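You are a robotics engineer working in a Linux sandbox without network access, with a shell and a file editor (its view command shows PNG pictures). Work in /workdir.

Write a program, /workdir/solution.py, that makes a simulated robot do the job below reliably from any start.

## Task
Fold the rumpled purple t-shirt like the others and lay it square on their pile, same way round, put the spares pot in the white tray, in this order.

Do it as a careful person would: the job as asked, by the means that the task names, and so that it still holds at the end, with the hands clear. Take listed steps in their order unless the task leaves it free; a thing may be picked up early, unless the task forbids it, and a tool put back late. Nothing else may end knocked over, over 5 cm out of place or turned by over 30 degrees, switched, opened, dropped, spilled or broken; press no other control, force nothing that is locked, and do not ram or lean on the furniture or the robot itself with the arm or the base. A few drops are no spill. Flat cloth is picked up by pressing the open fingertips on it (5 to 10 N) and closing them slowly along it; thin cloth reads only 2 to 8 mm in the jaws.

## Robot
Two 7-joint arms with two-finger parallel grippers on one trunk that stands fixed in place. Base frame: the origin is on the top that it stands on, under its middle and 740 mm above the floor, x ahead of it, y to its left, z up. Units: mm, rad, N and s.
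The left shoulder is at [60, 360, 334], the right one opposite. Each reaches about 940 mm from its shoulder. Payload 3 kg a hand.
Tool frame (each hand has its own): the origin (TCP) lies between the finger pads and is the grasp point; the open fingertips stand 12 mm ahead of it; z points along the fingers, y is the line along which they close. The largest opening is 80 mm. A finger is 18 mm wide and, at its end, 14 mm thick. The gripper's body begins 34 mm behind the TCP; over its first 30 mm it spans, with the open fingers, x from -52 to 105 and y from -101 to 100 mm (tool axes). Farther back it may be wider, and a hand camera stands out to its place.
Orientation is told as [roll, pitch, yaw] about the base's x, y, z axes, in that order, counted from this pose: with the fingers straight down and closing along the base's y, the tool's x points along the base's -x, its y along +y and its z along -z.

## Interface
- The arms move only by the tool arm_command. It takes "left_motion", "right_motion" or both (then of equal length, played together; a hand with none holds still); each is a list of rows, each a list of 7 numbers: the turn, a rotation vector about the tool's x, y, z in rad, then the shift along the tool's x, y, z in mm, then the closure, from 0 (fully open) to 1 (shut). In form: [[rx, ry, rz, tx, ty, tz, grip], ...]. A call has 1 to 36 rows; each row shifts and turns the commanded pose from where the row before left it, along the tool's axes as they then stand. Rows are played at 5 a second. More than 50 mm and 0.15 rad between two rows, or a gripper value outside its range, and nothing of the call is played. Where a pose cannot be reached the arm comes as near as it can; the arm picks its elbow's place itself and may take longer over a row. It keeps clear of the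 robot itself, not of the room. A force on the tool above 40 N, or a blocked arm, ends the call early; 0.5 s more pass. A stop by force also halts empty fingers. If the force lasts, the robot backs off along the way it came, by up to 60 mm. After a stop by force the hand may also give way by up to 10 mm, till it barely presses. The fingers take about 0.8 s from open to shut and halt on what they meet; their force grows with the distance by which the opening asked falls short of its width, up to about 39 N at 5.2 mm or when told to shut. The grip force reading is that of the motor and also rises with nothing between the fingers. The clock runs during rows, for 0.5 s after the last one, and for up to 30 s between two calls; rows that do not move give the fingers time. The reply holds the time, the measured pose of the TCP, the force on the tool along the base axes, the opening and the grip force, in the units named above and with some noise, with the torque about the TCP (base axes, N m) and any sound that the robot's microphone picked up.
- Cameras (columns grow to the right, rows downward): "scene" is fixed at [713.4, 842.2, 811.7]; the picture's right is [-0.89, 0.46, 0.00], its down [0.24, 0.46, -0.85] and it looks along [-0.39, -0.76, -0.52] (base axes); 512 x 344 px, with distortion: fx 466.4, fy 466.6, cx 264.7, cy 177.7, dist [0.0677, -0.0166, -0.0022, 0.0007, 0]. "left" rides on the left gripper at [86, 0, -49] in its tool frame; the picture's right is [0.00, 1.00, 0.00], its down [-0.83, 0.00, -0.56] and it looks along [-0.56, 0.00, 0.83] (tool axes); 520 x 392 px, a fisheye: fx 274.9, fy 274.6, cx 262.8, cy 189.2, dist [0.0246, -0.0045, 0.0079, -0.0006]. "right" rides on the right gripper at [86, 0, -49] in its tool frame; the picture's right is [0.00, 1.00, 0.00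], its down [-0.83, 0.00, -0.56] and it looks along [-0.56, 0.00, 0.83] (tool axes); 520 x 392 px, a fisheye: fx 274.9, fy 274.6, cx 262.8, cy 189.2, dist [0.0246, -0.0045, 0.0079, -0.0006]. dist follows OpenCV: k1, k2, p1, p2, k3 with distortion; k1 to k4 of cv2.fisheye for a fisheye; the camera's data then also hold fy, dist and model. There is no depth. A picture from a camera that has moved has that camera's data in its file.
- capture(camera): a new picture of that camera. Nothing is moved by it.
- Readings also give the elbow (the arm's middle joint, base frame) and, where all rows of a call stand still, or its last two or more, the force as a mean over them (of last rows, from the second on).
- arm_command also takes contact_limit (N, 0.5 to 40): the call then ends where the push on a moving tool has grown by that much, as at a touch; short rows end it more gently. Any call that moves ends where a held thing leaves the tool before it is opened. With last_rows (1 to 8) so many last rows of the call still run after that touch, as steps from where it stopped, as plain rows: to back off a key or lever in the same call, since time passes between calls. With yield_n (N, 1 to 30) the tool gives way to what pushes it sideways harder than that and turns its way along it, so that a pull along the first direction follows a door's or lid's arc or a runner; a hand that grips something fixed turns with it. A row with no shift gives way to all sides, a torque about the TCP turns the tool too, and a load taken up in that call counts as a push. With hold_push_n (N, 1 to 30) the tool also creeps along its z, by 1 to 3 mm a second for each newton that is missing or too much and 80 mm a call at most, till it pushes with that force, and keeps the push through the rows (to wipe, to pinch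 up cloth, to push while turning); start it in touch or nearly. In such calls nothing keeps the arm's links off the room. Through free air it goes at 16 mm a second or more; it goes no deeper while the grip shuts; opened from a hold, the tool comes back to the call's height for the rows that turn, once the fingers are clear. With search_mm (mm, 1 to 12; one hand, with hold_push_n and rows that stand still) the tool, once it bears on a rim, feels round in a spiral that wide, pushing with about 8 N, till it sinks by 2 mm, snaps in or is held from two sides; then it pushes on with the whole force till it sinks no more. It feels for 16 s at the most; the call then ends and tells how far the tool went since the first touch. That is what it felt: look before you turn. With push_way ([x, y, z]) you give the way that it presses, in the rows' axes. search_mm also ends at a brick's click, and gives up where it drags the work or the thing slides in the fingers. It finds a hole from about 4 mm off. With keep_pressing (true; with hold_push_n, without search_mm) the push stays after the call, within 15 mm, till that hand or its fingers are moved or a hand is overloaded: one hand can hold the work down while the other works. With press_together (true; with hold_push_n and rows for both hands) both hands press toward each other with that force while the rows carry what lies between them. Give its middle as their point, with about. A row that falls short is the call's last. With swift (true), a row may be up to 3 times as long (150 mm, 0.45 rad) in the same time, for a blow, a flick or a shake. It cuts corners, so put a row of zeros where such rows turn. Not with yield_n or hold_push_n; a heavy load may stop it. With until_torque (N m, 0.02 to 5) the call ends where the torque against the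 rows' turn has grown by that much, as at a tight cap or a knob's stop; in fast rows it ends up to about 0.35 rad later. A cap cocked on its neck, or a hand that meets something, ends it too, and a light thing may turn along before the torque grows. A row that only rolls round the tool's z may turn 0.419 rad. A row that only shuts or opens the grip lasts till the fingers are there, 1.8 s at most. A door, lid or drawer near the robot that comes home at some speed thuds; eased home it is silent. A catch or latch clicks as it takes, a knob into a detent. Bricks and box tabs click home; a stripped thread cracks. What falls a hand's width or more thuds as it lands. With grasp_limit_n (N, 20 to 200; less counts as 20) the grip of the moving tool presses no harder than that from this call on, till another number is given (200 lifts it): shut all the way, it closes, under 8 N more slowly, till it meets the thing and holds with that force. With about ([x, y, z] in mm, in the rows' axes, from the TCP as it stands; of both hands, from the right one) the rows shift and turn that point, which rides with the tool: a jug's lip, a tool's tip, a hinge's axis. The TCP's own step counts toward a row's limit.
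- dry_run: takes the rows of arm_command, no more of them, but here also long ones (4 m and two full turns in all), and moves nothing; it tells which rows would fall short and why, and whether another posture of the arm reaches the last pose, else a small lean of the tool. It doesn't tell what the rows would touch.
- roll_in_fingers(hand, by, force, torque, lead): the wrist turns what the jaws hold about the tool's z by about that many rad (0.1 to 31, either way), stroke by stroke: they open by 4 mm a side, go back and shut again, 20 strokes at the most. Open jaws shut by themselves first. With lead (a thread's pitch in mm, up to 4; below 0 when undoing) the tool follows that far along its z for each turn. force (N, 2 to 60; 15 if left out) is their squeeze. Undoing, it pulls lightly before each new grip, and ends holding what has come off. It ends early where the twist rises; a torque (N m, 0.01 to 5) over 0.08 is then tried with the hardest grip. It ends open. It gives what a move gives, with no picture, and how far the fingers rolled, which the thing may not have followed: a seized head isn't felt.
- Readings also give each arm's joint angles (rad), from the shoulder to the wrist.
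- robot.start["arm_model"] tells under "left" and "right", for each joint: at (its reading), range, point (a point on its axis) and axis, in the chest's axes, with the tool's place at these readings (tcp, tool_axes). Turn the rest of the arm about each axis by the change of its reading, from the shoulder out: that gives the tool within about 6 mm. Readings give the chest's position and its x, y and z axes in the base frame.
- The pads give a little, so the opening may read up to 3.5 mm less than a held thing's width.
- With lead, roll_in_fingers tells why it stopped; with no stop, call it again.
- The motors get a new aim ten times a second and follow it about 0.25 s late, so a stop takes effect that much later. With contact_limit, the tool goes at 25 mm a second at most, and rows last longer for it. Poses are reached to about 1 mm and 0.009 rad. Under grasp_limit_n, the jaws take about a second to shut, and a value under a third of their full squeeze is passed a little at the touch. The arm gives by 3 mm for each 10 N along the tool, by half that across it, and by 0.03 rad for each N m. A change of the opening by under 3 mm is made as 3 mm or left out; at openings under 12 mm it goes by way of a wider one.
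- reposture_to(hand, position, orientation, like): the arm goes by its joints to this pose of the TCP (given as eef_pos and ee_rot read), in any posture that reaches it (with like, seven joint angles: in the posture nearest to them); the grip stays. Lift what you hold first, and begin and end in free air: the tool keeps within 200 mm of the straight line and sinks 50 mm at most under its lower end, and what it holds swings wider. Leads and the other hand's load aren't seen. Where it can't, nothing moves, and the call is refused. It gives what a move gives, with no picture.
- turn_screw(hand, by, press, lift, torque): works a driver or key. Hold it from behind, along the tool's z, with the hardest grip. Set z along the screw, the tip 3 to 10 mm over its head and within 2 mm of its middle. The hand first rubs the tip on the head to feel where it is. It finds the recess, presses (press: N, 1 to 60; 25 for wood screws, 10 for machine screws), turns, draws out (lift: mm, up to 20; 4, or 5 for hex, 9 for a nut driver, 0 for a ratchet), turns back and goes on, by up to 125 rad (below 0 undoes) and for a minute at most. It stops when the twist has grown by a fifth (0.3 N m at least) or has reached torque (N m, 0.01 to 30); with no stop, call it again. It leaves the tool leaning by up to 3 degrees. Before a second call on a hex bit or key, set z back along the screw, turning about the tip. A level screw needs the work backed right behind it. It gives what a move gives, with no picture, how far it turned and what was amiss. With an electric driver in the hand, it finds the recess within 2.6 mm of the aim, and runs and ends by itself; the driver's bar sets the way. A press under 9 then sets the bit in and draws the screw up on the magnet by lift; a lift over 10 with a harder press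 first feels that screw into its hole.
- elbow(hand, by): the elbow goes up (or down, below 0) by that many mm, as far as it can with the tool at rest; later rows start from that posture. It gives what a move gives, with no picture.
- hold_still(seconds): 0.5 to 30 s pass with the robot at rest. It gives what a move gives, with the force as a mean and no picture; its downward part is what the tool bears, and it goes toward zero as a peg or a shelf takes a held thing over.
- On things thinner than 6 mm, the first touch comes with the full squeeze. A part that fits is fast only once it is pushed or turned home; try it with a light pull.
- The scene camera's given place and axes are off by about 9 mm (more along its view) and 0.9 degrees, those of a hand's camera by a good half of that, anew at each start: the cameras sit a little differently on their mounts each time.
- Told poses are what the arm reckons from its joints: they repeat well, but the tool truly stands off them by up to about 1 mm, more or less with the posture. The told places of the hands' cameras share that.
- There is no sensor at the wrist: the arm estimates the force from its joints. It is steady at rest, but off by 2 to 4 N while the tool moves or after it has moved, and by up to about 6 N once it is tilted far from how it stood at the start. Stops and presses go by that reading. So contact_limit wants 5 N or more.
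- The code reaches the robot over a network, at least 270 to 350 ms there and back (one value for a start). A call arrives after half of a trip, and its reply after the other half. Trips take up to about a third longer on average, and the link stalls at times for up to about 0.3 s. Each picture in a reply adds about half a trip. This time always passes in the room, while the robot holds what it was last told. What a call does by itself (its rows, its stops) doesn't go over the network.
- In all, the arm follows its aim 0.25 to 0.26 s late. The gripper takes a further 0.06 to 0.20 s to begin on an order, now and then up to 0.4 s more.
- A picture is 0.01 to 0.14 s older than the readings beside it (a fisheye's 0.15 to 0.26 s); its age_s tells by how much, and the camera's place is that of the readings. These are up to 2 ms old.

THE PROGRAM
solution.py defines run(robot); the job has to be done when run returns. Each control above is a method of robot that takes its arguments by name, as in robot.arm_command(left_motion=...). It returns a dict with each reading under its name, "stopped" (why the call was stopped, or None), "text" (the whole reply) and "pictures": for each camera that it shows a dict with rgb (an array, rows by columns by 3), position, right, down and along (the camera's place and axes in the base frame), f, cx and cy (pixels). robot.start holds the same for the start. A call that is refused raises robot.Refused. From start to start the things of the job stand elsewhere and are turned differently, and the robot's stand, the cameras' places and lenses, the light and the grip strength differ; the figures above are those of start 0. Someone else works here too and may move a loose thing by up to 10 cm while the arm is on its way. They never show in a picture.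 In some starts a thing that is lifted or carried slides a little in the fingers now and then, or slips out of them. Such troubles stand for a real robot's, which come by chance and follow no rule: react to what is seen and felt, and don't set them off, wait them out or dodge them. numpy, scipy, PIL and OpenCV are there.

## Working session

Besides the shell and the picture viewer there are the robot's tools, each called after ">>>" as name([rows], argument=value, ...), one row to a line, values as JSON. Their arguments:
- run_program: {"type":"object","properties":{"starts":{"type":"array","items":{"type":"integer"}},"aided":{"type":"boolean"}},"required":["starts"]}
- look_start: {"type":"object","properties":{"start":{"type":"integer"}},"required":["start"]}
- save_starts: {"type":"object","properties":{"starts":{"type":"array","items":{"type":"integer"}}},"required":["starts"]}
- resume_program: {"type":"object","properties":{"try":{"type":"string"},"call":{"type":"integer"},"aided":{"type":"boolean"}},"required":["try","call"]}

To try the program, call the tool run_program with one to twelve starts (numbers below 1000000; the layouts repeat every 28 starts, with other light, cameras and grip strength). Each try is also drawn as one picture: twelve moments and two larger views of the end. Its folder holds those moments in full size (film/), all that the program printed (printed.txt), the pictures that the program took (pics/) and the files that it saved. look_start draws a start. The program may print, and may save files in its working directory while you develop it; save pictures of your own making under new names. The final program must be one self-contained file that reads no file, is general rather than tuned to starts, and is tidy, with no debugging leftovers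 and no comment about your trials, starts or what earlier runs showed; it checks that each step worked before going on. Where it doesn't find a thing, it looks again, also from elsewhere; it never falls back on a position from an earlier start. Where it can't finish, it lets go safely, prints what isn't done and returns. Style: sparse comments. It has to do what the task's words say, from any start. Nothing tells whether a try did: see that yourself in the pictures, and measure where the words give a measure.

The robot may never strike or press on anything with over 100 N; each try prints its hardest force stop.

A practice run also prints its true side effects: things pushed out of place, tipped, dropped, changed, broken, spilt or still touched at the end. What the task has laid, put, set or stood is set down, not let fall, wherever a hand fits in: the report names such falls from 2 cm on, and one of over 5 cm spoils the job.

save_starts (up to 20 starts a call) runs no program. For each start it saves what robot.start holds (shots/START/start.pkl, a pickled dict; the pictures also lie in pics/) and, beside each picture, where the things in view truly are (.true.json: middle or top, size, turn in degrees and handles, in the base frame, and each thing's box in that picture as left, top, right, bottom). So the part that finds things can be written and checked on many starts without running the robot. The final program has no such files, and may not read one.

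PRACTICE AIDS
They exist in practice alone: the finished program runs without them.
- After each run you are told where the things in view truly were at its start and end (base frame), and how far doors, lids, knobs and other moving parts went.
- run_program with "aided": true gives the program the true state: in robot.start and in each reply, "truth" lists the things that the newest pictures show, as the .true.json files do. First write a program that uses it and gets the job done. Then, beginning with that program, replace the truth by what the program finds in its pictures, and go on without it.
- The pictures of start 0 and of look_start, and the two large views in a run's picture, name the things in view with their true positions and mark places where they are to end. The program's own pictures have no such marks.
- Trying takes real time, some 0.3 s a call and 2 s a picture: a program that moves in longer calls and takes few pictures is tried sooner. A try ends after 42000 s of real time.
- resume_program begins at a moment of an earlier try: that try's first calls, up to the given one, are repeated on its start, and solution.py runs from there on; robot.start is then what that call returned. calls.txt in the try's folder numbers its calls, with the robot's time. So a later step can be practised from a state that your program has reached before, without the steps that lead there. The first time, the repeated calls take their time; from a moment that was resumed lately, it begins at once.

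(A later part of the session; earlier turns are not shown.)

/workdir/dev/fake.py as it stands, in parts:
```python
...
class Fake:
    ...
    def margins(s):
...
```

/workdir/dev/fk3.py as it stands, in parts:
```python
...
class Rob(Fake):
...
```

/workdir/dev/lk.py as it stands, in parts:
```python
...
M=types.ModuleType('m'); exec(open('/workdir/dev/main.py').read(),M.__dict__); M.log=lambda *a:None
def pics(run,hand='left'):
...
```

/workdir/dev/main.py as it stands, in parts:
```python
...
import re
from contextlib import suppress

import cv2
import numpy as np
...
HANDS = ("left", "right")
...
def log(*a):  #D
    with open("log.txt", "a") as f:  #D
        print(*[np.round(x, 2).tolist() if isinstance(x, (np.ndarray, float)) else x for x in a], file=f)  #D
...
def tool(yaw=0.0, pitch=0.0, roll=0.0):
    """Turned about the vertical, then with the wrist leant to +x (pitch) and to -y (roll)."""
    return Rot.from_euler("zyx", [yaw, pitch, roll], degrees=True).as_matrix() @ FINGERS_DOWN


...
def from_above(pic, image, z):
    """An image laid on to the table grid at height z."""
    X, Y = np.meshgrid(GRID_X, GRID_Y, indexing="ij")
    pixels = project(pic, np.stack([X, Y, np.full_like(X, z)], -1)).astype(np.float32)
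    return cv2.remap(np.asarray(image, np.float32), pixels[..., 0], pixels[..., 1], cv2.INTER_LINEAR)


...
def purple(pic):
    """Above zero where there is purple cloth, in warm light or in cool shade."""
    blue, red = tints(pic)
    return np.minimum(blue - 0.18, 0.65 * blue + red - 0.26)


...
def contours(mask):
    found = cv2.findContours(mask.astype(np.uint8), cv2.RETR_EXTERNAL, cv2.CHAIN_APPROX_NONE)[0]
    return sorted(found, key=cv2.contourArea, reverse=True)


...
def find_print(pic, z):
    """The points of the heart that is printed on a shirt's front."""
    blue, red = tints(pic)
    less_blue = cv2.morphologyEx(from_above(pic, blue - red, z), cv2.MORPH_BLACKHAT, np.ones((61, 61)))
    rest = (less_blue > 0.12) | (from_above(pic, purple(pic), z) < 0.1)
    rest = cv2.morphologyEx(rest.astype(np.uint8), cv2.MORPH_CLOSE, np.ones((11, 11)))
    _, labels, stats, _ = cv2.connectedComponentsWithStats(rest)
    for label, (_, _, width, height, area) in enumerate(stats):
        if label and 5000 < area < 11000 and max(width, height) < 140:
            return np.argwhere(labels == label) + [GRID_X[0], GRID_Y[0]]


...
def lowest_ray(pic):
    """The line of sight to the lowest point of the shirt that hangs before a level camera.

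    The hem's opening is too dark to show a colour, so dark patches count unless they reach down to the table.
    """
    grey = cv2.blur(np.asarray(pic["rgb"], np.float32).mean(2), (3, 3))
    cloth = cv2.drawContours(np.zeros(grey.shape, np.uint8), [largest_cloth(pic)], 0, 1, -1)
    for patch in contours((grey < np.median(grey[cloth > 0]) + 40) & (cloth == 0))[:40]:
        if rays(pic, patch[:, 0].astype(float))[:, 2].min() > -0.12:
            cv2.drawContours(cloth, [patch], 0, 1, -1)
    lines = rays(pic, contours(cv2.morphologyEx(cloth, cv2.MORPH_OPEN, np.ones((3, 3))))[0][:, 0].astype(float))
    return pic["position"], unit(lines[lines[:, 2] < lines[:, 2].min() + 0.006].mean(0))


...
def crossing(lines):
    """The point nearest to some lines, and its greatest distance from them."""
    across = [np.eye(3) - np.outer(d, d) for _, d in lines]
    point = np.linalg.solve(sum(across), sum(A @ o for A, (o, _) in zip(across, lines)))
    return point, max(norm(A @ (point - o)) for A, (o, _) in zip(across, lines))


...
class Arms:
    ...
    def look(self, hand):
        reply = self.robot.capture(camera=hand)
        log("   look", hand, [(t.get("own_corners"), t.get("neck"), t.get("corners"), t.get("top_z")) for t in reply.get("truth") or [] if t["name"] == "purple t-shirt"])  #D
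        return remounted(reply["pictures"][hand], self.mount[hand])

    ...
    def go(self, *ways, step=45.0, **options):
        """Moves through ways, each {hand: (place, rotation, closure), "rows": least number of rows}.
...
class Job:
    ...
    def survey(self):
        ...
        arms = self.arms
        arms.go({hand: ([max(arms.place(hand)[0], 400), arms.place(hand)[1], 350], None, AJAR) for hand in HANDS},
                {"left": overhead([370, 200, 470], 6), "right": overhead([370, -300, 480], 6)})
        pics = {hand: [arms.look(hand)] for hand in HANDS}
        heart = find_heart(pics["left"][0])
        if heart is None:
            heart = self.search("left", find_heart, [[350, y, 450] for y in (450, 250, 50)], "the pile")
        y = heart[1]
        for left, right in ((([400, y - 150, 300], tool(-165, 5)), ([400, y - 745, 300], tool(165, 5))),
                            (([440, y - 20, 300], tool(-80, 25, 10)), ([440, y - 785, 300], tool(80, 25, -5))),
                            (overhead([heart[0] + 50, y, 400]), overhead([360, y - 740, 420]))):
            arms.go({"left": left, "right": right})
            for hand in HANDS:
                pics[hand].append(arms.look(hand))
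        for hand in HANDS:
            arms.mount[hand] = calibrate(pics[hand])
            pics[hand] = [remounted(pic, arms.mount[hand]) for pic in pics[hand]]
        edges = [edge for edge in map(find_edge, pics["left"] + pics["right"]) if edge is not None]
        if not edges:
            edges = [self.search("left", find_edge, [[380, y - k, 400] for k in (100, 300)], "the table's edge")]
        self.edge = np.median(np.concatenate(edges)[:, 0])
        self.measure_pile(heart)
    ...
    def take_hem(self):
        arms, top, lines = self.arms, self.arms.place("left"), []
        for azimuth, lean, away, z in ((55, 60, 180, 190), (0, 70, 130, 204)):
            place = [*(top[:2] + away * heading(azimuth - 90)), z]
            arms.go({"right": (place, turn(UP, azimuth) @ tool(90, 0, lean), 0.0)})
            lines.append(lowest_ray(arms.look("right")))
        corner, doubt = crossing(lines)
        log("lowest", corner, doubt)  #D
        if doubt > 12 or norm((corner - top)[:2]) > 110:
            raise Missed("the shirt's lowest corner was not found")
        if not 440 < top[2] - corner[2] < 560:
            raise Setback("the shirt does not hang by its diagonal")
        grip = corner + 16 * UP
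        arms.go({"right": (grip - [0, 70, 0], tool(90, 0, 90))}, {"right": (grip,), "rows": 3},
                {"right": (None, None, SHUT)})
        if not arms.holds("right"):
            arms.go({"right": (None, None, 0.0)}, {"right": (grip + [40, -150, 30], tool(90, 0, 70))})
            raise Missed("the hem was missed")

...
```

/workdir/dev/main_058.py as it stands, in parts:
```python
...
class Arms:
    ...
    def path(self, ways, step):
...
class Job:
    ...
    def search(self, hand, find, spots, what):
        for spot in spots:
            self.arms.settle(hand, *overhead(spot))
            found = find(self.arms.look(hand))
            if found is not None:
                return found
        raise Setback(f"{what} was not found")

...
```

```bash
cd /workdir/runs; ls | tail -30; head -30 058_start87/log.txt | cut -c1-400; cat 058_start87/printed.txt
```

```text
057_start70
057_start72
057_start74
057_start76
057_start78
057_start79
057_start80
057_start81
057_start82
057_start83
058_start84
058_start85
058_start86
058_start87
058_start88
058_start89
058_start90
058_start91
058_start92
058_start93
058_start94
058_start95
059_start88
060_start88
061_start88
062_start88
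063_start88
064_start88
065_start88
066_start88
  l n=9 t=2.5 [404.3, 200.1, 378.2] off [-0.08, 0.1, 1.02] w 47.9 F [-1.1, 0.4, -0.6] q [0.3, -0.1, -0.0, 2.1, 0.2, 1.8, 0.3]
  r n=9 t=2.5 [404.3, -299.5, 387.3] off [-0.08, 0.5, 0.12] w 48.4 F [0.9, -1.2, 0.3] q [0.2, -0.2, -0.1, 2.1, 0.1, 1.9, 0.1]
   look left []
   look right []
  l n=23 t=10.0 [399.7, 310.7, 307.9] off [-0.3, -12.37, 7.9] w 47.9 F [0.6, 3.5, -1.3] q [0.6, -0.6, -0.4, 2.6, -0.3, 1.2, -2.2]
  r n=23 t=10.0 [400.5, -273.9, 307.7] off [0.5, -1.97, 7.7] w 48.4 F [1.4, -1.4, 2.4] q [0.6, -0.5, -0.3, 2.6, -0.2, 1.2, -2.2]
   TEXT stopped in row 23 (right hand): the arm was blocked (forearm on something outside); the commanded pose is now the measured one ['the right forearm leant on something, up to 37 N', 'stops so far: 1', 'stopped in row 23 (right hand): the arm was blocked (forearm on something outside); the commanded pose is now the measured one']
Not done: neither the shirt nor the pot, because a move ended early (stopped in row 23 (right hand): the arm was blocked (forearm on something outside); the commanded pose is now the measured one).
```

```bash
cd /workdir/dev; cat fake.py; time python3 fk3.py 3 0 4 7 | cut -c1-600
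```

```text
"""Kinematic stand-in for the robot: replays a program's motions and prints clearances."""
import pickle,json,sys,numpy as np
import kin
from kin import fk,ik,Rot,euler,orient
BS={h:np.sign(fk(h,np.array([0,0,0,2,0,1.3,0]))[3][5][1])*(-1 if h=='left' else 1) for h in('left','right')}
SS={'left':0,'right':0}
def spheres(h,q):
    p,R,pts,ax=fk(h,q); S,U,E,W,J=pts[1],pts[2],pts[3],pts[5],pts[6]
    a5=ax[4]*np.sign(ax[4]@(W-E)); F=W-384*a5
    o={'U':(U,62),'Um':((S+U)/2,62),'E':(E,68),'F':(F,60),'Fm':((F+W)/2,55),'W':(W,62),'W2':(W-90*a5,65),'J':(J,52),'J2':(J-R[:,2]*50,48),'fl':(p-R[:,2]*130,46)}
    a6=ax[5]*BS[h]; o['B']=(W+85*a6,47); o['B1']=(W+45*a6,52); o['B2']=(W-110*a5+88*a6,34); o['B3']=(W-220*a5+45*a6,48); o['W2']=(W-20*a5,52); o['W']=(W,52); del o['Fm']
    o['S1']=(S+60*ax[1],62); o['S2']=(S-60*ax[1],62); o['S3']=(S-[0,0,70]+35*ax[1]*SS[h],62); o['S4']=(S-[0,0,150],62)
    o['E1']=(E+55*ax[3],62); o['E2']=(E-55*ax[3],62); o['F2']=(F+110*a5,58); o['J3']=(J+R[:,2]*45,45); o['J4']=(J-R[:,2]*20,45)
    for k,y in enumerate((-75,-35,0,35,75)): o['h%d'%k]=(p+R@[0,y,-60],27)
    o['box']=(p+R@[-36,0,-55],18); o['cam']=(p+R@[88,0,-50],18)
    return o
class Fake:
    class Refused(Exception): pass
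    def __init__(s,n,typeB=None):
        s.start=pickle.load(open(f'/workdir/shots/{n}/start.pkl','rb'))
        s.start['truth']=json.load(open(f'/workdir/shots/{n}/pics/000_scene.true.json'))['things']
        s.B=s.start['truth'][0]['centre'][1]<-60
        s.q={h:np.array(s.start[h+'_joint angles']) for h in ('left','right')}
        s.cmd={h:(np.array(s.start[h+'_eef_pos']),orient(*s.start[h+'_ee_rot'])) for h in s.q}
        s.g={h:0 for h in s.q}; s.t=0; s.n=0
    def margins(s):
        m={}; sp={h:spheres(h,s.q[h]) for h in s.q}; py=185 if s.B else 485
        def put(k,v):
            m[k]=min(m.get(k,1e9),v)
        for h,o in sp.items():
            by=360 if h=='left' else -360
            for k,(c,r) in o.items():
                put(h[0]+':back',c[0]-r+200); put(h[0]+':side',c[1]-r+(845 if s.B else 545))
                put(h[0]+':table:'+k,np.hypot(max(0,c[0]-471),max(0,c[2],-30-c[2]))-r)
                put(h[0]+':pile:'+k,np.linalg.norm(np.maximum(0,[abs(c[0]-273)-118,abs(c[1]-py)-98,c[2]-42]))-r)
                put(h[0]+':post:'+k,np.hypot(c[0],c[1])-r-(62 if c[2]<160 else 25))
                if k not in('U','Um','E','F','Fm','W2','E1','E2','F2','B3','S1','S2','S3','S4'): put(h[0]+':own:'+k,np.linalg.norm([c[0]-60,c[1]-by,max(0,c[2]-400)])-r-75)
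                if h=='left':
                    for k2,(c2,r2) in sp['right'].items(): put('arms:'+k+'-'+k2,np.linalg.norm(c-c2)-r-r2)
            rg=np.array(kin.M[h]['range'])
            for j in range(7): put(h[0]+':j%d'%(j+1),min(s.q[h][j]-rg[j,0],rg[j,1]-s.q[h][j])*200)
        return m
    def reply(s):
        r={'clock':round(s.t,1),'stopped':None,'text':'','pictures':{}}
        for h in s.q:
            p,R,pts,_=fk(h,s.q[h]); r.update({h+'_eef_pos':p.round(1).tolist(),h+'_ee_rot':euler(R).tolist(),h+'_force':[0,0,0],h+'_width':max(3,80*(1-s.g[h])),h+'_joint angles':s.q[h].tolist(),h+'_elbow':pts[3].tolist()})
        return r
    def arm_command(s,left_motion=None,right_motion=None,**kw):
        mo={h:m for h,m in(('left',left_motion),('right',right_motion)) if m}; n=len(list(mo.values())[0]); worst={}; s.n+=1
        for i in range(n):
            for h,m in mo.items():
                p,R=s.cmd[h]; r=np.array(m[i]); s.cmd[h]=p+R@r[3:6],R@Rot.from_rotvec(r[:3]).as_matrix(); s.g[h]=r[6]
                lim=3 if kw.get('swift') else 1
                assert np.linalg.norm(r[3:6])<=50*lim and np.linalg.norm(r[:3])<=.15*lim,(h,i,r)
                s.q[h],e,er=ik(h,*s.cmd[h],s.q[h],15); worst[h[0]+':reach']=min(worst.get(h[0]+':reach',99),99 if e<3 and er<.02 else -max(e,er*100))
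            for k,v in s.margins().items(): worst[k]=min(worst.get(k,1e9),v)
        s.t+=n*.2+.8
        grp={}
        for k,v in worst.items():
            kk=':'.join(k.split(':')[:(1 if k.startswith('arms') else 2)])
            if v<(8 if 'table' in k or 'pile' in k else 45 if 'arms' in k else 25) and v<grp.get(kk,(0,1e9))[1]: grp[kk]=(k,v)
        print(s.n,'t=%.0f'%s.t,' '.join('%s %s'%(h[0],s.cmd[h][0].round().astype(int).tolist()) for h in mo),' '.join('%s=%.0f'%x for x in grp.values()))
        return s.reply()
    def hold_still(s,seconds): s.t+=seconds; return s.reply()
    def capture(s,camera):
        s.n+=1; s.t+=.4; t=dict(s.start['truth'][0]); t.update(s.script.pop(0) if s.script else {})
        return {'pictures':{camera:s.start['pictures'][camera]},'truth':[t]}
    script=[]
A survey r:back=-26(s3 c1) r:side=12(s3 c2)
A lay_diagonal l:back=9(s3 c17)
A fold_far_side l:pile:cam=-1(s3 c37)
A fold_in_half l:table:cam=4(s0 c45) arms:box-J=27(s0 c46)
A lay_on_pile arms:B-B=28(s3 c59)
B hang arms:B-S1=45(s4 c10)
B lay_diagonal arms:box-B=40(s7 c18)
B take_sleeve arms:h0-B=24(s7 c19)
B spread arms:B-B=53(s7 c22)
B fold_far_side l:pile:cam=-3(s4 c37)
B fold_in_half arms:W-B=30(s4 c46)
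B lay_on_pile arms:B-B=31(s7 c60)
real	0m6.488s
user	0m12.543s
sys	0m0.082s
```

```bash
cd /workdir/runs/058_start87; ls . film pics; cat calls.txt | head
```

```text
.:
calls.txt
film
film.png
log.txt
pics
printed.txt
solution.py

film:
00_0s.png
01_0s.png
02_0s.png
03_10s.png
04_10s.png
05_10s.png
06_10s.png
07_10s.png
08_10s.png
09_10s.png
10_10s.png
11_10s.png

pics:
000_left.json
000_left.png
000_right.json
000_right.png
000_scene.json
000_scene.png
002_left.json
002_left.png
003_right.json
003_right.png
1 2.5 s arm_command
2 2.9 s capture
3 3.4 s capture
4 10.0 s arm_command
```

View /workdir/runs/058_start87/film/11_10s.png

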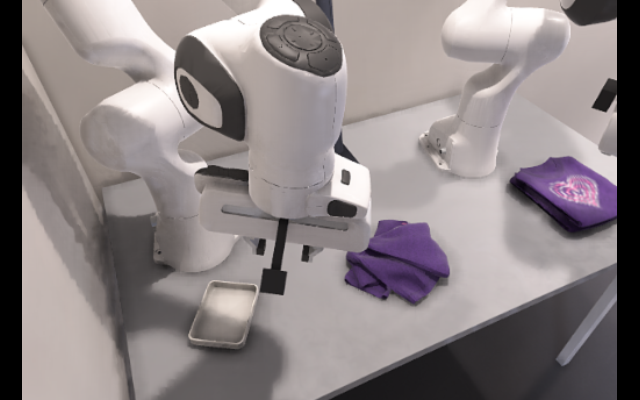

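```bash
cd /workdir/runs; for d in 05[678]_start*; do echo $d $(grep -m3 '^  r n' $d/log.txt | sed -n 2,3p | sed 's/ w .* q / q /; s/t=[0-9.]*//' ); done | cut -c1-260
```

```text
056_start62 r n=23 [400.4, -270.2, 300.1] off [0.4, -0.13, 0.1] q [0.4, -0.5, -0.2, 2.7, -0.1, 1.1, -2.6] r n=13 [439.8, -309.9, 300.1] off [-0.2, 0.17, 0.1] q [0.2, -0.2, -0.0, 2.3, -0.0, 1.5, -1.2]
056_start63 r n=23 [400.4, -561.4, 300.3] off [0.4, 0.83, 0.3] q [-0.6, -0.4, 0.1, 2.5, -0.0, 1.1, -3.4] r n=13 [440.0, -601.4, 300.2] off [0.0, 0.83, 0.2] q [-0.7, -0.0, 0.3, 2.2, -0.3, 1.4, -1.7]
056_start67 r n=23 [399.9, -268.7, 300.0] off [-0.1, 0.18, 0.0] q [0.4, -0.5, -0.1, 2.7, -0.0, 1.1, -2.6] r n=13 [439.7, -309.0, 300.0] off [-0.3, -0.12, 0.0] q [0.1, -0.2, 0.0, 2.3, -0.0, 1.5, -1.2]
056_start68 r n=23 [399.4, -258.8, 300.1] off [-0.6, -0.33, 0.1] q [0.5, -0.5, -0.2, 2.7, -0.1, 1.1, -2.5] r n=13 [439.6, -298.8, 299.8] off [-0.4, -0.33, -0.2] q [0.2, -0.2, -0.1, 2.3, -0.0, 1.5, -1.2]
056_start70 r n=23 [400.2, -570.4, 300.0] off [0.2, 0.29, 0.0] q [0.2, -0.5, -0.7, 2.5, -0.4, 1.1, -3.1] r n=13 [440.3, -610.2, 299.5] off [0.3, 0.49, -0.5] q [0.0, -0.0, -0.5, 2.2, -0.3, 1.4, -1.7]
056_start71 r n=23 [399.6, -263.1, 299.4] off [-0.4, -0.07, -0.6] q [0.5, -0.5, -0.2, 2.7, -0.1, 1.1, -2.5] r n=13 [439.6, -302.6, 300.1] off [-0.4, 0.43, 0.1] q [0.2, -0.2, -0.1, 2.3, -0.0, 1.5, -1.2]
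056_start72 r n=23 [399.3, -275.5, 299.6] off [-0.7, -0.11, -0.4] q [0.5, -0.5, -0.2, 2.7, -0.1, 1.1, -2.5] r n=13 [439.5, -315.7, 299.6] off [-0.5, -0.31, -0.4] q [0.2, -0.2, -0.1, 2.3, -0.0, 1.5, -1.2]
056_start73 r n=23 [400.0, -261.1, 299.2] off [0.0, -0.34, -0.8] q [0.4, -0.5, -0.2, 2.7, -0.1, 1.1, -2.6] r n=13 [439.7, -300.8, 300.0] off [-0.3, -0.04, 0.0] q [0.2, -0.2, -0.0, 2.3, -0.0, 1.5, -1.2]
057_start62 r n=23 [399.9, -270.2, 299.8] off [-0.1, -0.24, -0.2] q [0.4, -0.5, -0.2, 2.7, -0.1, 1.1, -2.6] r n=13 [439.7, -309.9, 299.5] off [-0.3, 0.06, -0.5] q [0.2, -0.2, -0.0, 2.3, -0.0, 1.5, -1.2]
057_start67 r n=23 [399.6, -268.5, 299.8] off [-0.4, 0.45, -0.2] q [0.4, -0.5, -0.1, 2.7, -0.0, 1.1, -2.6] r n=13 [439.6, -308.8, 300.1] off [-0.4, 0.15, 0.1] q [0.1, -0.2, 0.0, 2.3, -0.0, 1.5, -1.2]
057_start70 r n=23 [400.4, -570.7, 299.3] off [0.4, -0.03, -0.7] q [0.2, -0.5, -0.7, 2.5, -0.4, 1.1, -3.1] r n=13 [440.8, -610.0, 299.0] off [0.8, 0.67, -1.0] q [0.0, -0.0, -0.5, 2.2, -0.3, 1.4, -1.7]
057_start72 r n=23 [399.4, -275.4, 300.3] off [-0.6, -0.04, 0.3] q [0.5, -0.6, -0.2, 2.7, -0.1, 1.1, -2.5] r n=13 [439.5, -315.5, 300.1] off [-0.5, -0.14, 0.1] q [0.2, -0.2, -0.1, 2.3, -0.0, 1.5, -1.2]
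057_start74 r n=23 [399.6, -260.1, 300.2] off [-0.4, -0.08, 0.2] q [0.4, -0.5, -0.2, 2.7, -0.1, 1.1, -2.5] r n=13 [440.1, -299.3, 300.0] off [0.1, 0.72, 0.0] q [0.2, -0.2, -0.0, 2.3, -0.0, 1.5, -1.2]
057_start76 r n=23 [400.1, -267.1, 299.9] off [0.1, -0.31, -0.1] q [0.3, -0.5, -0.1, 2.7, -0.0, 1.1, -2.6] r n=13 [440.3, -306.5, 299.5] off [0.3, 0.29, -0.5] q [0.1, -0.2, 0.1, 2.3, -0.0, 1.5, -1.2]
057_start78 r n=23 [400.6, -565.0, 301.0] off [0.6, 0.24, 1.0] q [-0.5, -0.4, -0.0, 2.5, -0.1, 1.1, -3.4] r n=13 [440.7, -605.1, 300.7] off [0.7, 0.14, 0.7] q [-0.6, -0.0, 0.2, 2.2, -0.3, 1.4, -1.7]
057_start79 r n=23 [400.3, -269.2, 300.0] off [0.3, 0.15, 0.0] q [0.4, -0.5, -0.2, 2.7, -0.1, 1.1, -2.6] r n=13 [440.0, -309.5, 300.2] off [0.0, -0.15, 0.2] q [0.2, -0.2, -0.0, 2.3, -0.0, 1.5, -1.2]
057_start80 r n=23 [399.7, -564.4, 300.3] off [-0.3, -0.94, 0.3] q [-0.0, -0.4, -0.5, 2.5, -0.3, 1.1, -3.2] r n=13 [440.2, -603.8, 299.8] off [0.2, -0.34, -0.2] q [-0.2, -0.0, -0.3, 2.2, -0.3, 1.4, -1.7]
057_start81 r n=23 [399.3, -265.4, 300.0] off [-0.7, -0.01, 0.0] q [0.4, -0.5, -0.2, 2.7, -0.1, 1.1, -2.6] r n=13 [439.5, -305.0, 300.2] off [-0.5, 0.39, 0.2] q [0.2, -0.2, -0.0, 2.3, -0.0, 1.5, -1.2]
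057_start82 r n=23 [399.7, -273.0, 299.5] off [-0.3, 0.79, -0.5] q [0.4, -0.5, -0.2, 2.7, -0.1, 1.1, -2.6] r n=13 [439.9, -313.6, 299.6] off [-0.1, 0.19, -0.4] q [0.2, -0.2, -0.0, 2.3, -0.0, 1.5, -1.2]
057_start83 r n=23 [399.9, -256.1, 300.0] off [-0.1, 0.03, 0.0] q [0.4, -0.5, -0.1, 2.7, -0.0, 1.1, -2.6] r n=13 [439.8, -296.1, 299.9] off [-0.2, 0.03, -0.1] q [0.1, -0.2, 0.1, 2.3, -0.0, 1.5, -1.2]
058_start84 r n=23 [399.5, -259.9, 299.8] off [-0.5, 0.77, -0.2] q [0.4, -0.5, -0.1, 2.7, -0.0, 1.1, -2.6] r n=13 [439.2, -300.7, 300.1] off [-0.8, -0.03, 0.1] q [0.2, -0.2, -0.0, 2.3, -0.0, 1.5, -1.2]
058_start85 r n=23 [399.4, -263.0, 300.1] off [-0.6, 0.14, 0.1] q [0.5, -0.5, -0.2, 2.7, -0.1, 1.1, -2.5] r n=13 [440.0, -303.6, 299.7] off [0.0, -0.46, -0.3] q [0.2, -0.2, -0.1, 2.3, -0.0, 1.5, -1.2]
058_start86 r n=23 [400.3, -274.2, 299.2] off [0.3, 0.35, -0.8] q [0.5, -0.5, -0.2, 2.7, -0.1, 1.1, -2.5] r n=13 [439.6, -314.0, 299.2] off [-0.4, 0.55, -0.8] q [0.2, -0.2, -0.1, 2.3, -0.0, 1.5, -1.2]
058_start87 r n=23 [400.5, -273.9, 307.7] off [0.5, -1.97, 7.7] q [0.6, -0.5, -0.3, 2.6, -0.2, 1.2, -2.2]
058_start88 r n=23 [399.9, -558.5, 300.0] off [-0.1, -0.56, 0.0] q [-0.6, -0.4, 0.0, 2.6, -0.0, 1.1, -3.4] r n=13 [440.5, -598.6, 300.3] off [0.5, -0.66, 0.3] q [-0.7, -0.1, 0.2, 2.2, -0.3, 1.4, -1.7]
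058_start89 r n=23 [399.8, -264.6, 300.0] off [-0.2, 0.6, 0.0] q [0.4, -0.5, -0.1, 2.7, -0.0, 1.1, -2.6] r n=13 [440.1, -305.4, 299.6] off [0.1, -0.2, -0.4] q [0.1, -0.2, 0.0, 2.3, -0.0, 1.5, -1.2]
058_start90 r n=23 [399.7, -250.6, 300.0] off [-0.3, 0.79, 0.0] q [0.5, -0.5, -0.2, 2.6, -0.1, 1.1, -2.5] r n=13 [439.6, -290.7, 299.5] off [-0.4, 0.69, -0.5] q [0.2, -0.2, -0.0, 2.3, -0.0, 1.5, -1.2]
058_start91 r n=23 [400.9, -543.1, 300.4] off [0.9, 0.07, 0.4] q [-0.6, -0.4, 0.1, 2.6, -0.0, 1.1, -3.4] r n=13 [440.5, -582.9, 300.1] off [0.5, 0.27, 0.1] q [-0.8, -0.1, 0.4, 2.2, -0.2, 1.4, -1.7]
058_start92 r n=23 [400.2, -264.3, 299.8] off [0.2, 0.46, -0.2] q [0.5, -0.5, -0.2, 2.7, -0.1, 1.1, -2.5] r n=13 [439.3, -304.9, 300.0] off [-0.7, -0.14, 0.0] q [0.2, -0.2, -0.1, 2.3, -0.0, 1.5, -1.2]
058_start93 r n=23 [399.6, -260.7, 299.6] off [-0.4, 0.03, -0.4] q [0.5, -0.5, -0.2, 2.7, -0.1, 1.1, -2.5] r n=13 [439.8, -300.7, 299.9] off [-0.2, 0.03, -0.1] q [0.2, -0.2, -0.1, 2.3, -0.0, 1.5, -1.2]
058_start94 r n=23 [400.3, -265.6, 300.0] off [0.3, 0.39, 0.0] q [0.5, -0.5, -0.3, 2.7, -0.1, 1.1, -2.5] r n=13 [439.8, -305.9, 300.1] off [-0.2, 0.09, 0.1] q [0.3, -0.2, -0.1, 2.3, -0.0, 1.5, -1.2]
058_start95 r n=23 [399.7, -265.5, 299.3] off [-0.3, 0.02, -0.7] q [0.5, -0.5, -0.2, 2.7, -0.1, 1.1, -2.5] r n=13 [439.2, -305.3, 299.5] off [-0.8, 0.22, -0.5] q [0.3, -0.2, -0.1, 2.3, -0.0, 1.5, -1.2]
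```

```bash
cd /workdir/dev; python3 - <<'P'
s=open('main.py').read()
def rep(a,b):
    global s
    assert s.count(a)==1,(s.count(a),a); s=s.replace(a,b)
rep('''(([400, y - 150, 300], tool(-165, 5)), ([400, y - 745, 300], tool(165, 5)))''','''(([480, y - 150, 300], tool(-165, 5)), ([480, y - 765, 300], tool(165, 5)))''')
rep('''            arms.go({"left": left, "right": right})
            for hand in HANDS:
                pics''','''            with suppress(Blocked):
                arms.go({"left": left, "right": right})
            for hand in HANDS:
                pics''')
rep('''np.median(grey[cloth > 0]) + 40)''','''np.median(grey[cloth > 0]) + 22)''')
rep('''cv2.MORPH_OPEN, np.ones((3, 3))))[0][:, 0].astype(float))''','''cv2.MORPH_OPEN, np.ones((5, 5))))[0][:, 0].astype(float))''')
rep('''        for azimuth, lean, away, z in ((55, 60, 180, 190), (0, 70, 130, 204)):
''','''        for azimuth, lean, away, z in ((55, 60, 180, 190), (0, 70, 130, 204), (27, 65, 170, 196)):
''')
rep('''            lines.append(lowest_ray(arms.look("right")))
        corner, doubt = crossing(lines)
        log("lowest", corner, doubt)  #D
        if doubt > 12 or''','''            lines.append(lowest_ray(arms.look("right")))
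            corner, doubt = min(map(crossing, combinations(lines, 2)), key=lambda c: c[1], default=(top, np.inf))
            log("lowest", corner, doubt)  #D
            if doubt < 4:
                break
        if doubt > 8 or''')
rep('''from contextlib import suppress
''','''from contextlib import suppress
from itertools import combinations
''')
rep('''    rest = (less_blue > 0.12) | (from_above(pic, purple(pic), z) < 0.1)
    rest = cv2.morphologyEx(rest.astype(np.uint8), cv2.MORPH_CLOSE, np.ones((11, 11)))
''','''    cloth = from_above(pic, purple(pic), z) > 0.1
    inside = cv2.erode(cv2.drawContours(np.zeros(cloth.shape, np.uint8), contours(cloth), -1, 1, -1), np.ones((9, 9)))
    rest = cv2.morphologyEx(inside * ((less_blue > 0.12) | ~cloth), cv2.MORPH_CLOSE, np.ones((11, 11)))
''')
open('main.py','w').write(s)
P
python3 fk3.py 3 0 4 7 12 22| grep survey; cat lk.py
```

```text
A survey r:back=-26(s3 c1) r:side=18(s0 c1)
"""lk.py run_start step k [hand] : the k-th picture of a step with its purple mask."""
import sys,glob,re,types,numpy as np,cv2
sys.path.insert(0,'/workdir/dev'); import vz
M=types.ModuleType('m'); exec(open('/workdir/dev/main.py').read(),M.__dict__); M.log=lambda *a:None
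def pics(run,hand='left'):
    d='/workdir/runs/'+run; t=open(d+'/log.txt').read(); m=np.array(eval(re.search(r"mount (.*)",t)[1])[hand])
    F=[f for f in sorted(glob.glob(d+'/pics/*_%s.png'%hand)) if '/000_' not in f]; step=None; k=0; P={}
    for l in t.split('\n'):
        if l.startswith('STEP'): step=l[5:].split()[0]
        if 'look '+hand in l: P.setdefault(step,[]).append(F[k]); k+=1
    def get(step,k):
        p=vz.load(P[step][k]); return M.remounted({k:(np.array(v) if isinstance(v,list) else v) for k,v in p.items()},m)
    return get
def marked(p,name=''):
    im=p['rgb'][:,:,::-1].copy(); cv2.drawContours(im,M.contours(M.purple(p)>0)[:5],-1,(0,255,0),1); cv2.putText(im,name,(5,16),0,0.55,(0,0,255),2); return im
if __name__=='__main__':
    ims=[]
    for a in sys.argv[1:]:
        run,step,k,*h=a.split(':'); ims.append(marked(pics(run,*h)(step,int(k)),a))
    cv2.imwrite('/tmp/m.png',vz.tile(ims,min(3,len(ims))))
```

```bash
cd /workdir/dev; cat > sv.py <<'P'
import fk3,re
from fk3 import *
def run(n):
    out=[]
    o=Rob.say
    def say(s,hs,w=''):
        if s.step=='survey': m=s.margins(); out.append('c%d side %.0f back %.0f/%.0f q2 %.2f/%.2f'%(s.n,m['r:side'],m['l:back'],m['r:back'],s.q['left'][1],s.q['right'][1]))
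    Rob.say=say; one(n,0); Rob.say=o; return out
for n in (0,3,10,4,7): print(n,' | '.join(run(n)))
P
python3 sv.py
cat > fp2.py <<'P'
import glob,sys,os,re,numpy as np,cv2,types
from lk import *
O=types.ModuleType('o'); exec(open('/workdir/dev/main_058.py').read(),O.__dict__); O.log=M.log
def one(d):
    run=os.path.basename(d); t=open(d+'/log.txt').read()
    if 'survey edge' not in t: return []
    get=pics(run); py=185 if float(re.search(r"side (\S+)",t)[1])<200 else 485
    out=[]
    for step,k,z in [(None,i,41) for i in range(5)]+[('lay_on_pile',0,41),('check_pile',0,59),('check_pile',1,59)]:
        try: p=get(step,k)
        except Exception: continue
        H=[f(p,z) for f in (O.find_print,M.find_print)]
        same=(H[0] is None)==(H[1] is None) and (H[0] is None or np.linalg.norm(H[0].mean(0)-H[1].mean(0))<0.5)
        if same and (H[0] is not None or step is None): continue
        row=[]
        for h in H:
            if h is None: row.append('%-28s'%'None')
            else:
                c=h-h.mean(0); row.append('%5.1f %5.1f a%5d sk%5.2f %5.2f'%(h[:,0].mean()-276,h[:,1].mean()-py,len(h),np.mean(c[:,0]**3)/c[:,0].std()**3,np.mean(c[:,1]**3)/c[:,1].std()**3))
        out.append('%s %-5s%d '%(run,str(step)[:5],k)+' | '.join(row))
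    return out
if __name__=='__main__':
    from multiprocessing import Pool
    for o in Pool(2).imap(one,sorted(glob.glob('/workdir/runs/05[678]_start*'))):
        if o: print('\n'.join(o))
P
time python3 fp2.py
cat > lr2.py <<'P'
import glob,os,types
from lk import *
O=types.ModuleType('o'); exec(open('/workdir/dev/main_058.py').read(),O.__dict__); O.log=M.log
for d in sorted(glob.glob('/workdir/runs/05[6789]_start*')):
    try: get=pics(os.path.basename(d),'right'); P=[get('take_hem',k) for k in (0,1)]
    except Exception: continue
    print(d[-11:],' | '.join('%4.0f %4.0f %4.0f d%4.1f'%(*p,e) for m in (O,M) for p,e in [m.crossing([m.lowest_ray(q) for q in P])]))
P
python3 lr2.py
```

```text
0 c1 side 63 back 166/141 q2 -0.11/-0.18 | c2 side 62 back 111/114 q2 -0.34/-0.28 | c3 side 63 back 139/142 q2 -0.20/-0.18 | c4 side 63 back 128/136 q2 -0.23/-0.20 | c5 side 63 back 134/136 q2 -0.21/-0.20
3 c1 side 63 back 165/142 q2 -0.11/-0.18 | c2 side 53 back 109/116 q2 -0.32/-0.28 | c3 side 64 back 140/143 q2 -0.19/-0.18 | c4 side 64 back 129/138 q2 -0.22/-0.19 | c5 side 64 back 134/138 q2 -0.21/-0.19
10 c1 side 63 back 164/142 q2 -0.11/-0.18 | c2 side 57 back 108/115 q2 -0.31/-0.28 | c3 side 64 back 141/143 q2 -0.18/-0.18 | c4 side 63 back 131/137 q2 -0.21/-0.20 | c5 side 63 back 134/137 q2 -0.21/-0.20
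4 c1 side 396 back 166/140 q2 -0.11/-0.43 | c2 side 164 back 166/156 q2 0.02/-0.14 | c3 side 143 back 171/152 q2 -0.04/-0.05 | c4 side 186 back 152/151 q2 -0.16/-0.12 | c5 side 186 back 153/151 q2 -0.16/-0.12
7 c1 side 403 back 165/142 q2 -0.11/-0.54 | c2 side 164 back 168/153 q2 0.02/-0.15 | c3 side 143 back 173/149 q2 -0.04/-0.05 | c4 side 186 back 151/148 q2 -0.16/-0.13 | c5 side 186 back 151/148 q2 -0.16/-0.13
058_start89 check0 None                         |  -5.1  16.7 a 8794 sk 0.32  0.03
058_start89 check1 None                         |  -5.3  17.5 a 8799 sk 0.32  0.04
056_start62  385   19  154 d 0.3 |  385   19  154 d 0.1
056_start63  405 -133  151 d 0.1 |  405 -133  152 d 0.4
056_start67  431   21  155 d 0.9 |  432   21  155 d 0.7
056_start68  417   31  152 d 0.3 |  416   32  152 d 0.3
056_start70  417 -112  154 d 0.1 |  417 -111  154 d 0.4
056_start71  425   13  151 d 0.1 |  426   12  152 d 0.2
056_start72  390   23  152 d 0.8 |  390   23  152 d 0.5
056_start73  388   10  156 d 1.0 |  387   10  157 d 0.9
057_start62  412   25  153 d 0.8 |  411   26  154 d 0.4
057_start67  414   19  157 d 1.0 |  414   20  157 d 1.4
057_start70  423 -108  154 d 0.2 |  423 -108  155 d 0.7
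057_start72  388   38  153 d 0.8 |  388   37  153 d 0.7
057_start74  401   18  149 d 0.0 |  402   17  150 d 0.0
057_start76  405   21  148 d 0.2 |  405   21  148 d 0.4
057_start78  394 -128  155 d 0.2 |  394 -129  156 d 0.6
057_start79  379   48  157 d 0.7 |  378   48  157 d 0.4
057_start80  429 -105  152 d 0.0 |  430 -105  153 d 0.3
057_start81  393    9  158 d 0.3 |  394    8  158 d 0.5
057_start82  379   42  154 d 0.1 |  379   41  155 d 0.3
057_start83  413   25  150 d 0.8 |  412   26  150 d 0.4
058_start84  396    7  156 d 0.5 |  396    7  156 d 0.8
058_start85  390   33  155 d 0.2 |  391   33  155 d 0.1
058_start86  416   18  150 d 0.5 |  416   18  150 d 1.0
058_start88  384 -112  154 d 0.8 |  384 -111  155 d 0.3
058_start89  420   18  151 d 0.6 |  420   19  152 d 1.0
058_start90  415   30  151 d 0.5 |  416   30  152 d 0.9
058_start91  383 -134  154 d 0.4 |  383 -134  154 d 0.2
058_start92  394   25  152 d 0.8 |  393   25  153 d 1.1
058_start93  355   55  144 d 9.5 |  419   11  151 d 1.2
058_start94  401   13  158 d 1.6 |  401   15  158 d 2.0
058_start95  418   20  152 d 0.5 |  418   22  153 d 0.6
real	0m31.547s
user	0m50.875s
sys	0m10.031s
```

```bash
cd /workdir/dev; cat fin.py top.py gw.py quad.py; cd ../runs; for d in 057_start* 058_start*; do echo $d $(grep -h '^far fold' $d/log.txt | tail -1) '|' $(grep -h '^shirt neck' $d/log.txt | tail -1 | sed 's/.*near v//') '|' $(grep -h '^final' $d/log.txt) '|' $(grep -h 'skew' $d/log.txt | tail -1); done | cut -c1-230
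```

```text
"""fin.py run [starts]: strip, packet and finished pile of each try, from above and calibrated."""
import sys,glob,re,types,numpy as np,cv2
sys.path.insert(0,'/workdir/dev'); import vz
M=types.ModuleType('m'); exec(open('/workdir/dev/main.py').read(),M.__dict__); M.log=lambda *a:None
rows=[]
for d in sorted(glob.glob('/workdir/runs/%s_start*'%sys.argv[1])):
    n=d.split('start')[1]
    if sys.argv[2:] and n not in sys.argv[2:] or 'STEP fold_in_half' not in open(d+'/log.txt').read(): continue
    t=open(d+'/log.txt').read(); m=np.array(eval(re.search(r"mount (.*)",t)[1])['left']); py=185 if float(re.search(r"side (\S+)",t)[1])<200 else 485
    F=sorted(glob.glob(d+'/pics/*_left.png'))[1:]; step=None; k=0; P={}
    for l in t.split('\n'):
        if l.startswith('STEP'): step=l[5:]
        if 'look left' in l: P.setdefault(step,[]).append(F[k]); k+=1
    ims=[]
    for st,i,z,box in(('fold_in_half',0,8,(170,470,py-580,py-80)),('lay_on_pile',1,14,(190,490,py-370,py-70)),('check_pile',0,55,(125,425,py-140,py+140))):
        if st in P:
            p=vz.load(P[st][i]); p={k:(np.array(v) if isinstance(v,list) else v) for k,v in p.items()}
            im=vz.ortho(M.remounted(p,m),z,*box,1.0,grid=False); im=np.clip((im/255.)**0.7*255,0,255).astype(np.uint8)
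            if st=='check_pile': cv2.rectangle(im,(140-94,275-114-125),(140+94,275+114-125),(0,255,0),1)
        else: im=np.zeros((300,box[3]-box[2],3),np.uint8)
        ims.append(im)
    r=np.hstack(ims); cv2.putText(r,n,(5,20),0,0.7,(0,0,255),2); rows.append(r)
cv2.imwrite('/tmp/m.png',vz.tile(rows,1 if len(rows)<4 else 2))
"""top.py try... : the last left picture over the pile, from above at two px a mm, with the pile's outline."""
import sys,glob,re,types,json,numpy as np,cv2
sys.path.insert(0,'/workdir/dev'); import vz
M=types.ModuleType('m'); exec(open('/workdir/dev/main.py').read(),M.__dict__); M.log=lambda *a:None
ims=[]
for d in [x for a in sys.argv[1:] for x in sorted(glob.glob('/workdir/runs/'+(a if 'start' in a else a+'_start*')))]:
    if 'STEP check_pile' not in open(d+'/log.txt').read(): continue
    t=open(d+'/log.txt').read(); m=np.array(eval(re.search(r"mount (.*)",t)[1])['left']); py=185 if float(re.search(r"side (\S+)",t)[1])<200 else 485
    p=vz.load(sorted(glob.glob(d+'/pics/*_left.png'))[-1]); p={k:(np.array(v) if isinstance(v,list) else v) for k,v in p.items()}
    im=vz.ortho(M.remounted(p,m),56,135,415,py-130,py+130,1.5,grid=False); im=np.clip((im/255.)**0.7*255,0,255).astype(np.uint8)
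    s=im.shape[1]/260; cv2.rectangle(im,(int((130-94)*s),int((275-114-135)*s)),(int((130+94)*s),int((275+114-135)*s)),(0,255,0),1)
    cv2.putText(im,d.split('/')[-1],(5,16),0,0.55,(0,0,255),2); ims.append(im)
cv2.imwrite('/tmp/m.png',vz.tile(ims,min(4,len(ims))))
"""gw.py run... : grip widths and forces in lay_on_pile."""
import sys,glob,re,numpy as np
for d in [x for a in sys.argv[1:] for x in sorted(glob.glob('/workdir/runs/%s_start*'%a))]:
    t=open(d+'/log.txt').read()
    if 'STEP check_pile' not in t: continue
    s=t[t.index('STEP lay_on_pile'):t.index('STEP check_pile')]; s=s[s.index('packet'):]
    L=re.findall(r"  ([lr]) n=(\d+) t=\S+ (\[.*?\]) off (\[.*?\]) w (\S+) F (\[.*?\])",s)[2:8]
    f=re.search(r"final \[.*?\] \[.*?\] (\S+) (\S+)",t); ff=re.search(r"far fold (\S+) (\S+)",t); pk=re.search(r"sides \[(.*?\))",s)
    print(d[-11:],'B' if float(re.search(r"side (\S+)",t)[1])<200 else 'A',' '.join('%s: dz %4.1f Fz %4.1f w %s'%(h,eval(l[0][3])[2],eval(l[0][5])[2],'>'.join(x[4] for x in l)) for h in 'lr' for l in [[x for x in L if x[0]==h]]),'| fold',ff[2],pk[1],'| seen',f and f[2])
"""quad.py run : the true corners of the finished shirt, from the pile's middle."""
import sys,glob,re,numpy as np
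for d in sorted(glob.glob('/workdir/runs/%s_start*'%sys.argv[1])):
    t=open(d+'/log.txt').read()
    if 'STEP check_pile' not in t: continue
    m=re.search(r"look left (\[\(.*\)\])",t[t.index('STEP check_pile'):])
    if not m: continue
    own,neck,c,top=eval(m[1])[0]; py=185 if float(re.search(r"side (\S+)",t)[1])<200 else 485
    c=np.array(c)[:,:2]-[276,py]; c=c[np.argsort(np.arctan2(c[:,1],c[:,0]))].astype(int)
    h=re.search(r"hang lead (\S+) rise (\S+) corner (\S+) .*spread (\S+)",t); f=re.search(r"final \[.*?\] \[.*?\] (\S+) (\S+)",t)
    print(d.split('/')[-1],c.tolist(),'top',top,'neck',neck[1]-py,'lead/rise/corner/spread',h and [round(float(x)) if x!='None' else x for x in h.groups()],'seen',f and f.groups())
057_start62 far fold 62.19 77.95 release -107.47 -49.53 | [-88, -91, -87, -81, -73, -83, -84] | final [271.2, 488.99] [1.0, 0.01] 227.54 204.83 from [278.32, 483.07] | skew 0.31 0.02
057_start67 far fold 61.13 78.99 release -109.96 -49.79 | [-88, -92, -89, -85, -78, -83, -80] | final [276.25, 487.86] [1.0, -0.06] 219.93 187.44 from [278.2, 484.8] | skew 0.32 -0.01
057_start70 far fold 65.95 72.0 release -104.48 -59.11 | [-86, -86, -84, -80, -78, -88, -92] | final [276.73, 184.61] [1.0, -0.08] 225.15 188.43 from [277.8, 185.63] | skew 0.31 -0.08
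057_start72 far fold 66.38 71.27 release -111.98 -64.87 | [-85, -88, -90, -87, -84, -89, -90] | final [272.35, 491.98] [1.0, 0.02] 227.06 198.19 from [279.26, 484.84] | skew 0.34 -0.03
057_start74 far fold 53.64 71.2 release -106.51 -63.58 | [-100, -97, -93, -86, -82, -90, -89] | | skew 0.31 -0.02
057_start76 far fold 60.75 79.56 release -109.43 -45.12 | [-89, -92, -87, -83, -75, -82, -82] | final [271.25, 488.8] [1.0, 0.05] 228.47 194.58 from [278.19, 483.1] | skew 0.31 -0.06
057_start78 far fold 62.91 76.37 release -110.83 -50.87 | [-82, -91, -89, -85, -76, -84, -88] | final [277.01, 184.62] [1.0, -0.01] 217.12 195.18 from [278.52, 183.76] | skew 0.32 0.02
057_start79 far fold 63.86 77.64 release -107.48 -47.93 | [-85, -89, -85, -80, -77, -84, -84] | final [274.33, 490.76] [1.0, 0.01] 223.65 190.09 from [278.21, 485.15] | skew 0.34 -0.01
057_start80 far fold 73.0 82.0 release -105.19 -43.54 | [-78, -77, -75, -68, -60, -73, -79] | final [270.0, 177.0] [1.0, 0.0] 224.0 188.0 from [278.37, 182.31] | skew 0.33 -0.07
057_start81 far fold 68.99 80.57 release -110.24 -41.11 | [-78, -88, -88, -87, -80, -81, -76] | final [274.5, 486.0] [1.0, 0.0] 223.0 194.0 from [279.09, 484.19] | skew 0.34 -0.02
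057_start82 far fold 71.09 82.0 release -91.21 -46.03 | [-81, -81, -77, -71, -70, -77, -73] | final [271.9, 479.67] [1.0, 0.01] 224.32 192.27 from [279.23, 481.49] | skew 0.26 -0.08
057_start83 far fold 41.18 64.85 release -115.44 -66.73 | [-112, -105, -99, -89, -77, -95, -99] | final [274.22, 482.82] [1.0, 0.06] 225.57 204.97 from [277.2, 483.04] | skew 0.28 -0.04
058_start84 far fold 60.71 64.43 release -109.17 -83.42 | [-84, -96, -96, -91, -89, -94, -98] | final [271.5, 485.5] [1.0, 0.0] 229.0 183.0 from [279.38, 484.54] | skew 0.33 -0.01
058_start85 far fold 58.14 81.0 release -107.54 -51.5 | [-91, -95, -91, -83, -79, -81, -82] | final [270.39, 481.6] [1.0, 0.01] 225.62 196.01 from [276.97, 484.06] | skew 0.34 -0.01
058_start86 far fold 65.61 82.0 release -109.46 -49.25 | [-82, -88, -86, -80, -72, -77, -77] | final [271.54, 480.53] [1.0, -0.02] 225.39 184.32 from [278.31, 482.87] | skew 0.35 -0.03
058_start87 | | |
058_start88 far fold 66.49 82.0 release -109.16 -53.09 | [-80, -88, -86, -81, -74, -79, -76] | final [268.0, 162.5] [1.0, 0.0] 232.0 227.0 from [279.13, 182.51] | skew 0.32 -0.0
058_start89 far fold 66.27 82.0 release -107.32 -44.17 | [-81, -87, -86, -81, -73, -79, -78] | | skew 0.36 0.01
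058_start90 far fold 56.73 67.95 release -109.72 -68.25 | [-93, -96, -95, -89, -85, -93, -94] | final [273.0, 486.0] [1.0, 0.0] 230.0 204.0 from [276.91, 485.03] | skew 0.31 -0.0
058_start91 far fold 73.0 79.51 release -107.2 -56.71 | [-72, -77, -77, -76, -74, -81, -84] | final [273.22, 183.12] [1.0, 0.02] 219.95 194.29 from [279.23, 183.73] | skew 0.3 -0.04
058_start92 far fold 67.69 80.04 release -105.64 -53.64 | [-78, -87, -84, -80, -66, -80, -84] | final [272.22, 484.68] [1.0, 0.07] 224.04 198.76 from [278.16, 482.24] | skew 0.31 -0.04
058_start93 | | | skew 0.35 0.01
058_start94 far fold 69.16 74.96 release -112.4 -69.93 | [-75, -86, -86, -83, -74, -85, -88] | final [273.5, 485.0] [1.0, 0.0] 223.0 202.0 from [278.28, 484.16] | skew 0.31 -0.02
058_start95 far fold 59.64 68.56 release -98.76 -79.32 | [-91, -94, -91, -84, -78, -92, -92] | final [278.7, 494.7] [1.0, 0.04] 220.61 195.97 from [279.63, 484.15] | skew 0.28 -0.02
```

```bash
cd /workdir/dev; python3 top.py 058; ls ../runs/058_start89; cat ../runs/058_start89/printed.txt
```

```text
calls.txt
film
film.png
log.txt
pics
printed.txt
solution.py
Not done: folding the shirt on to the pile, because the finished pile was not found.
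```

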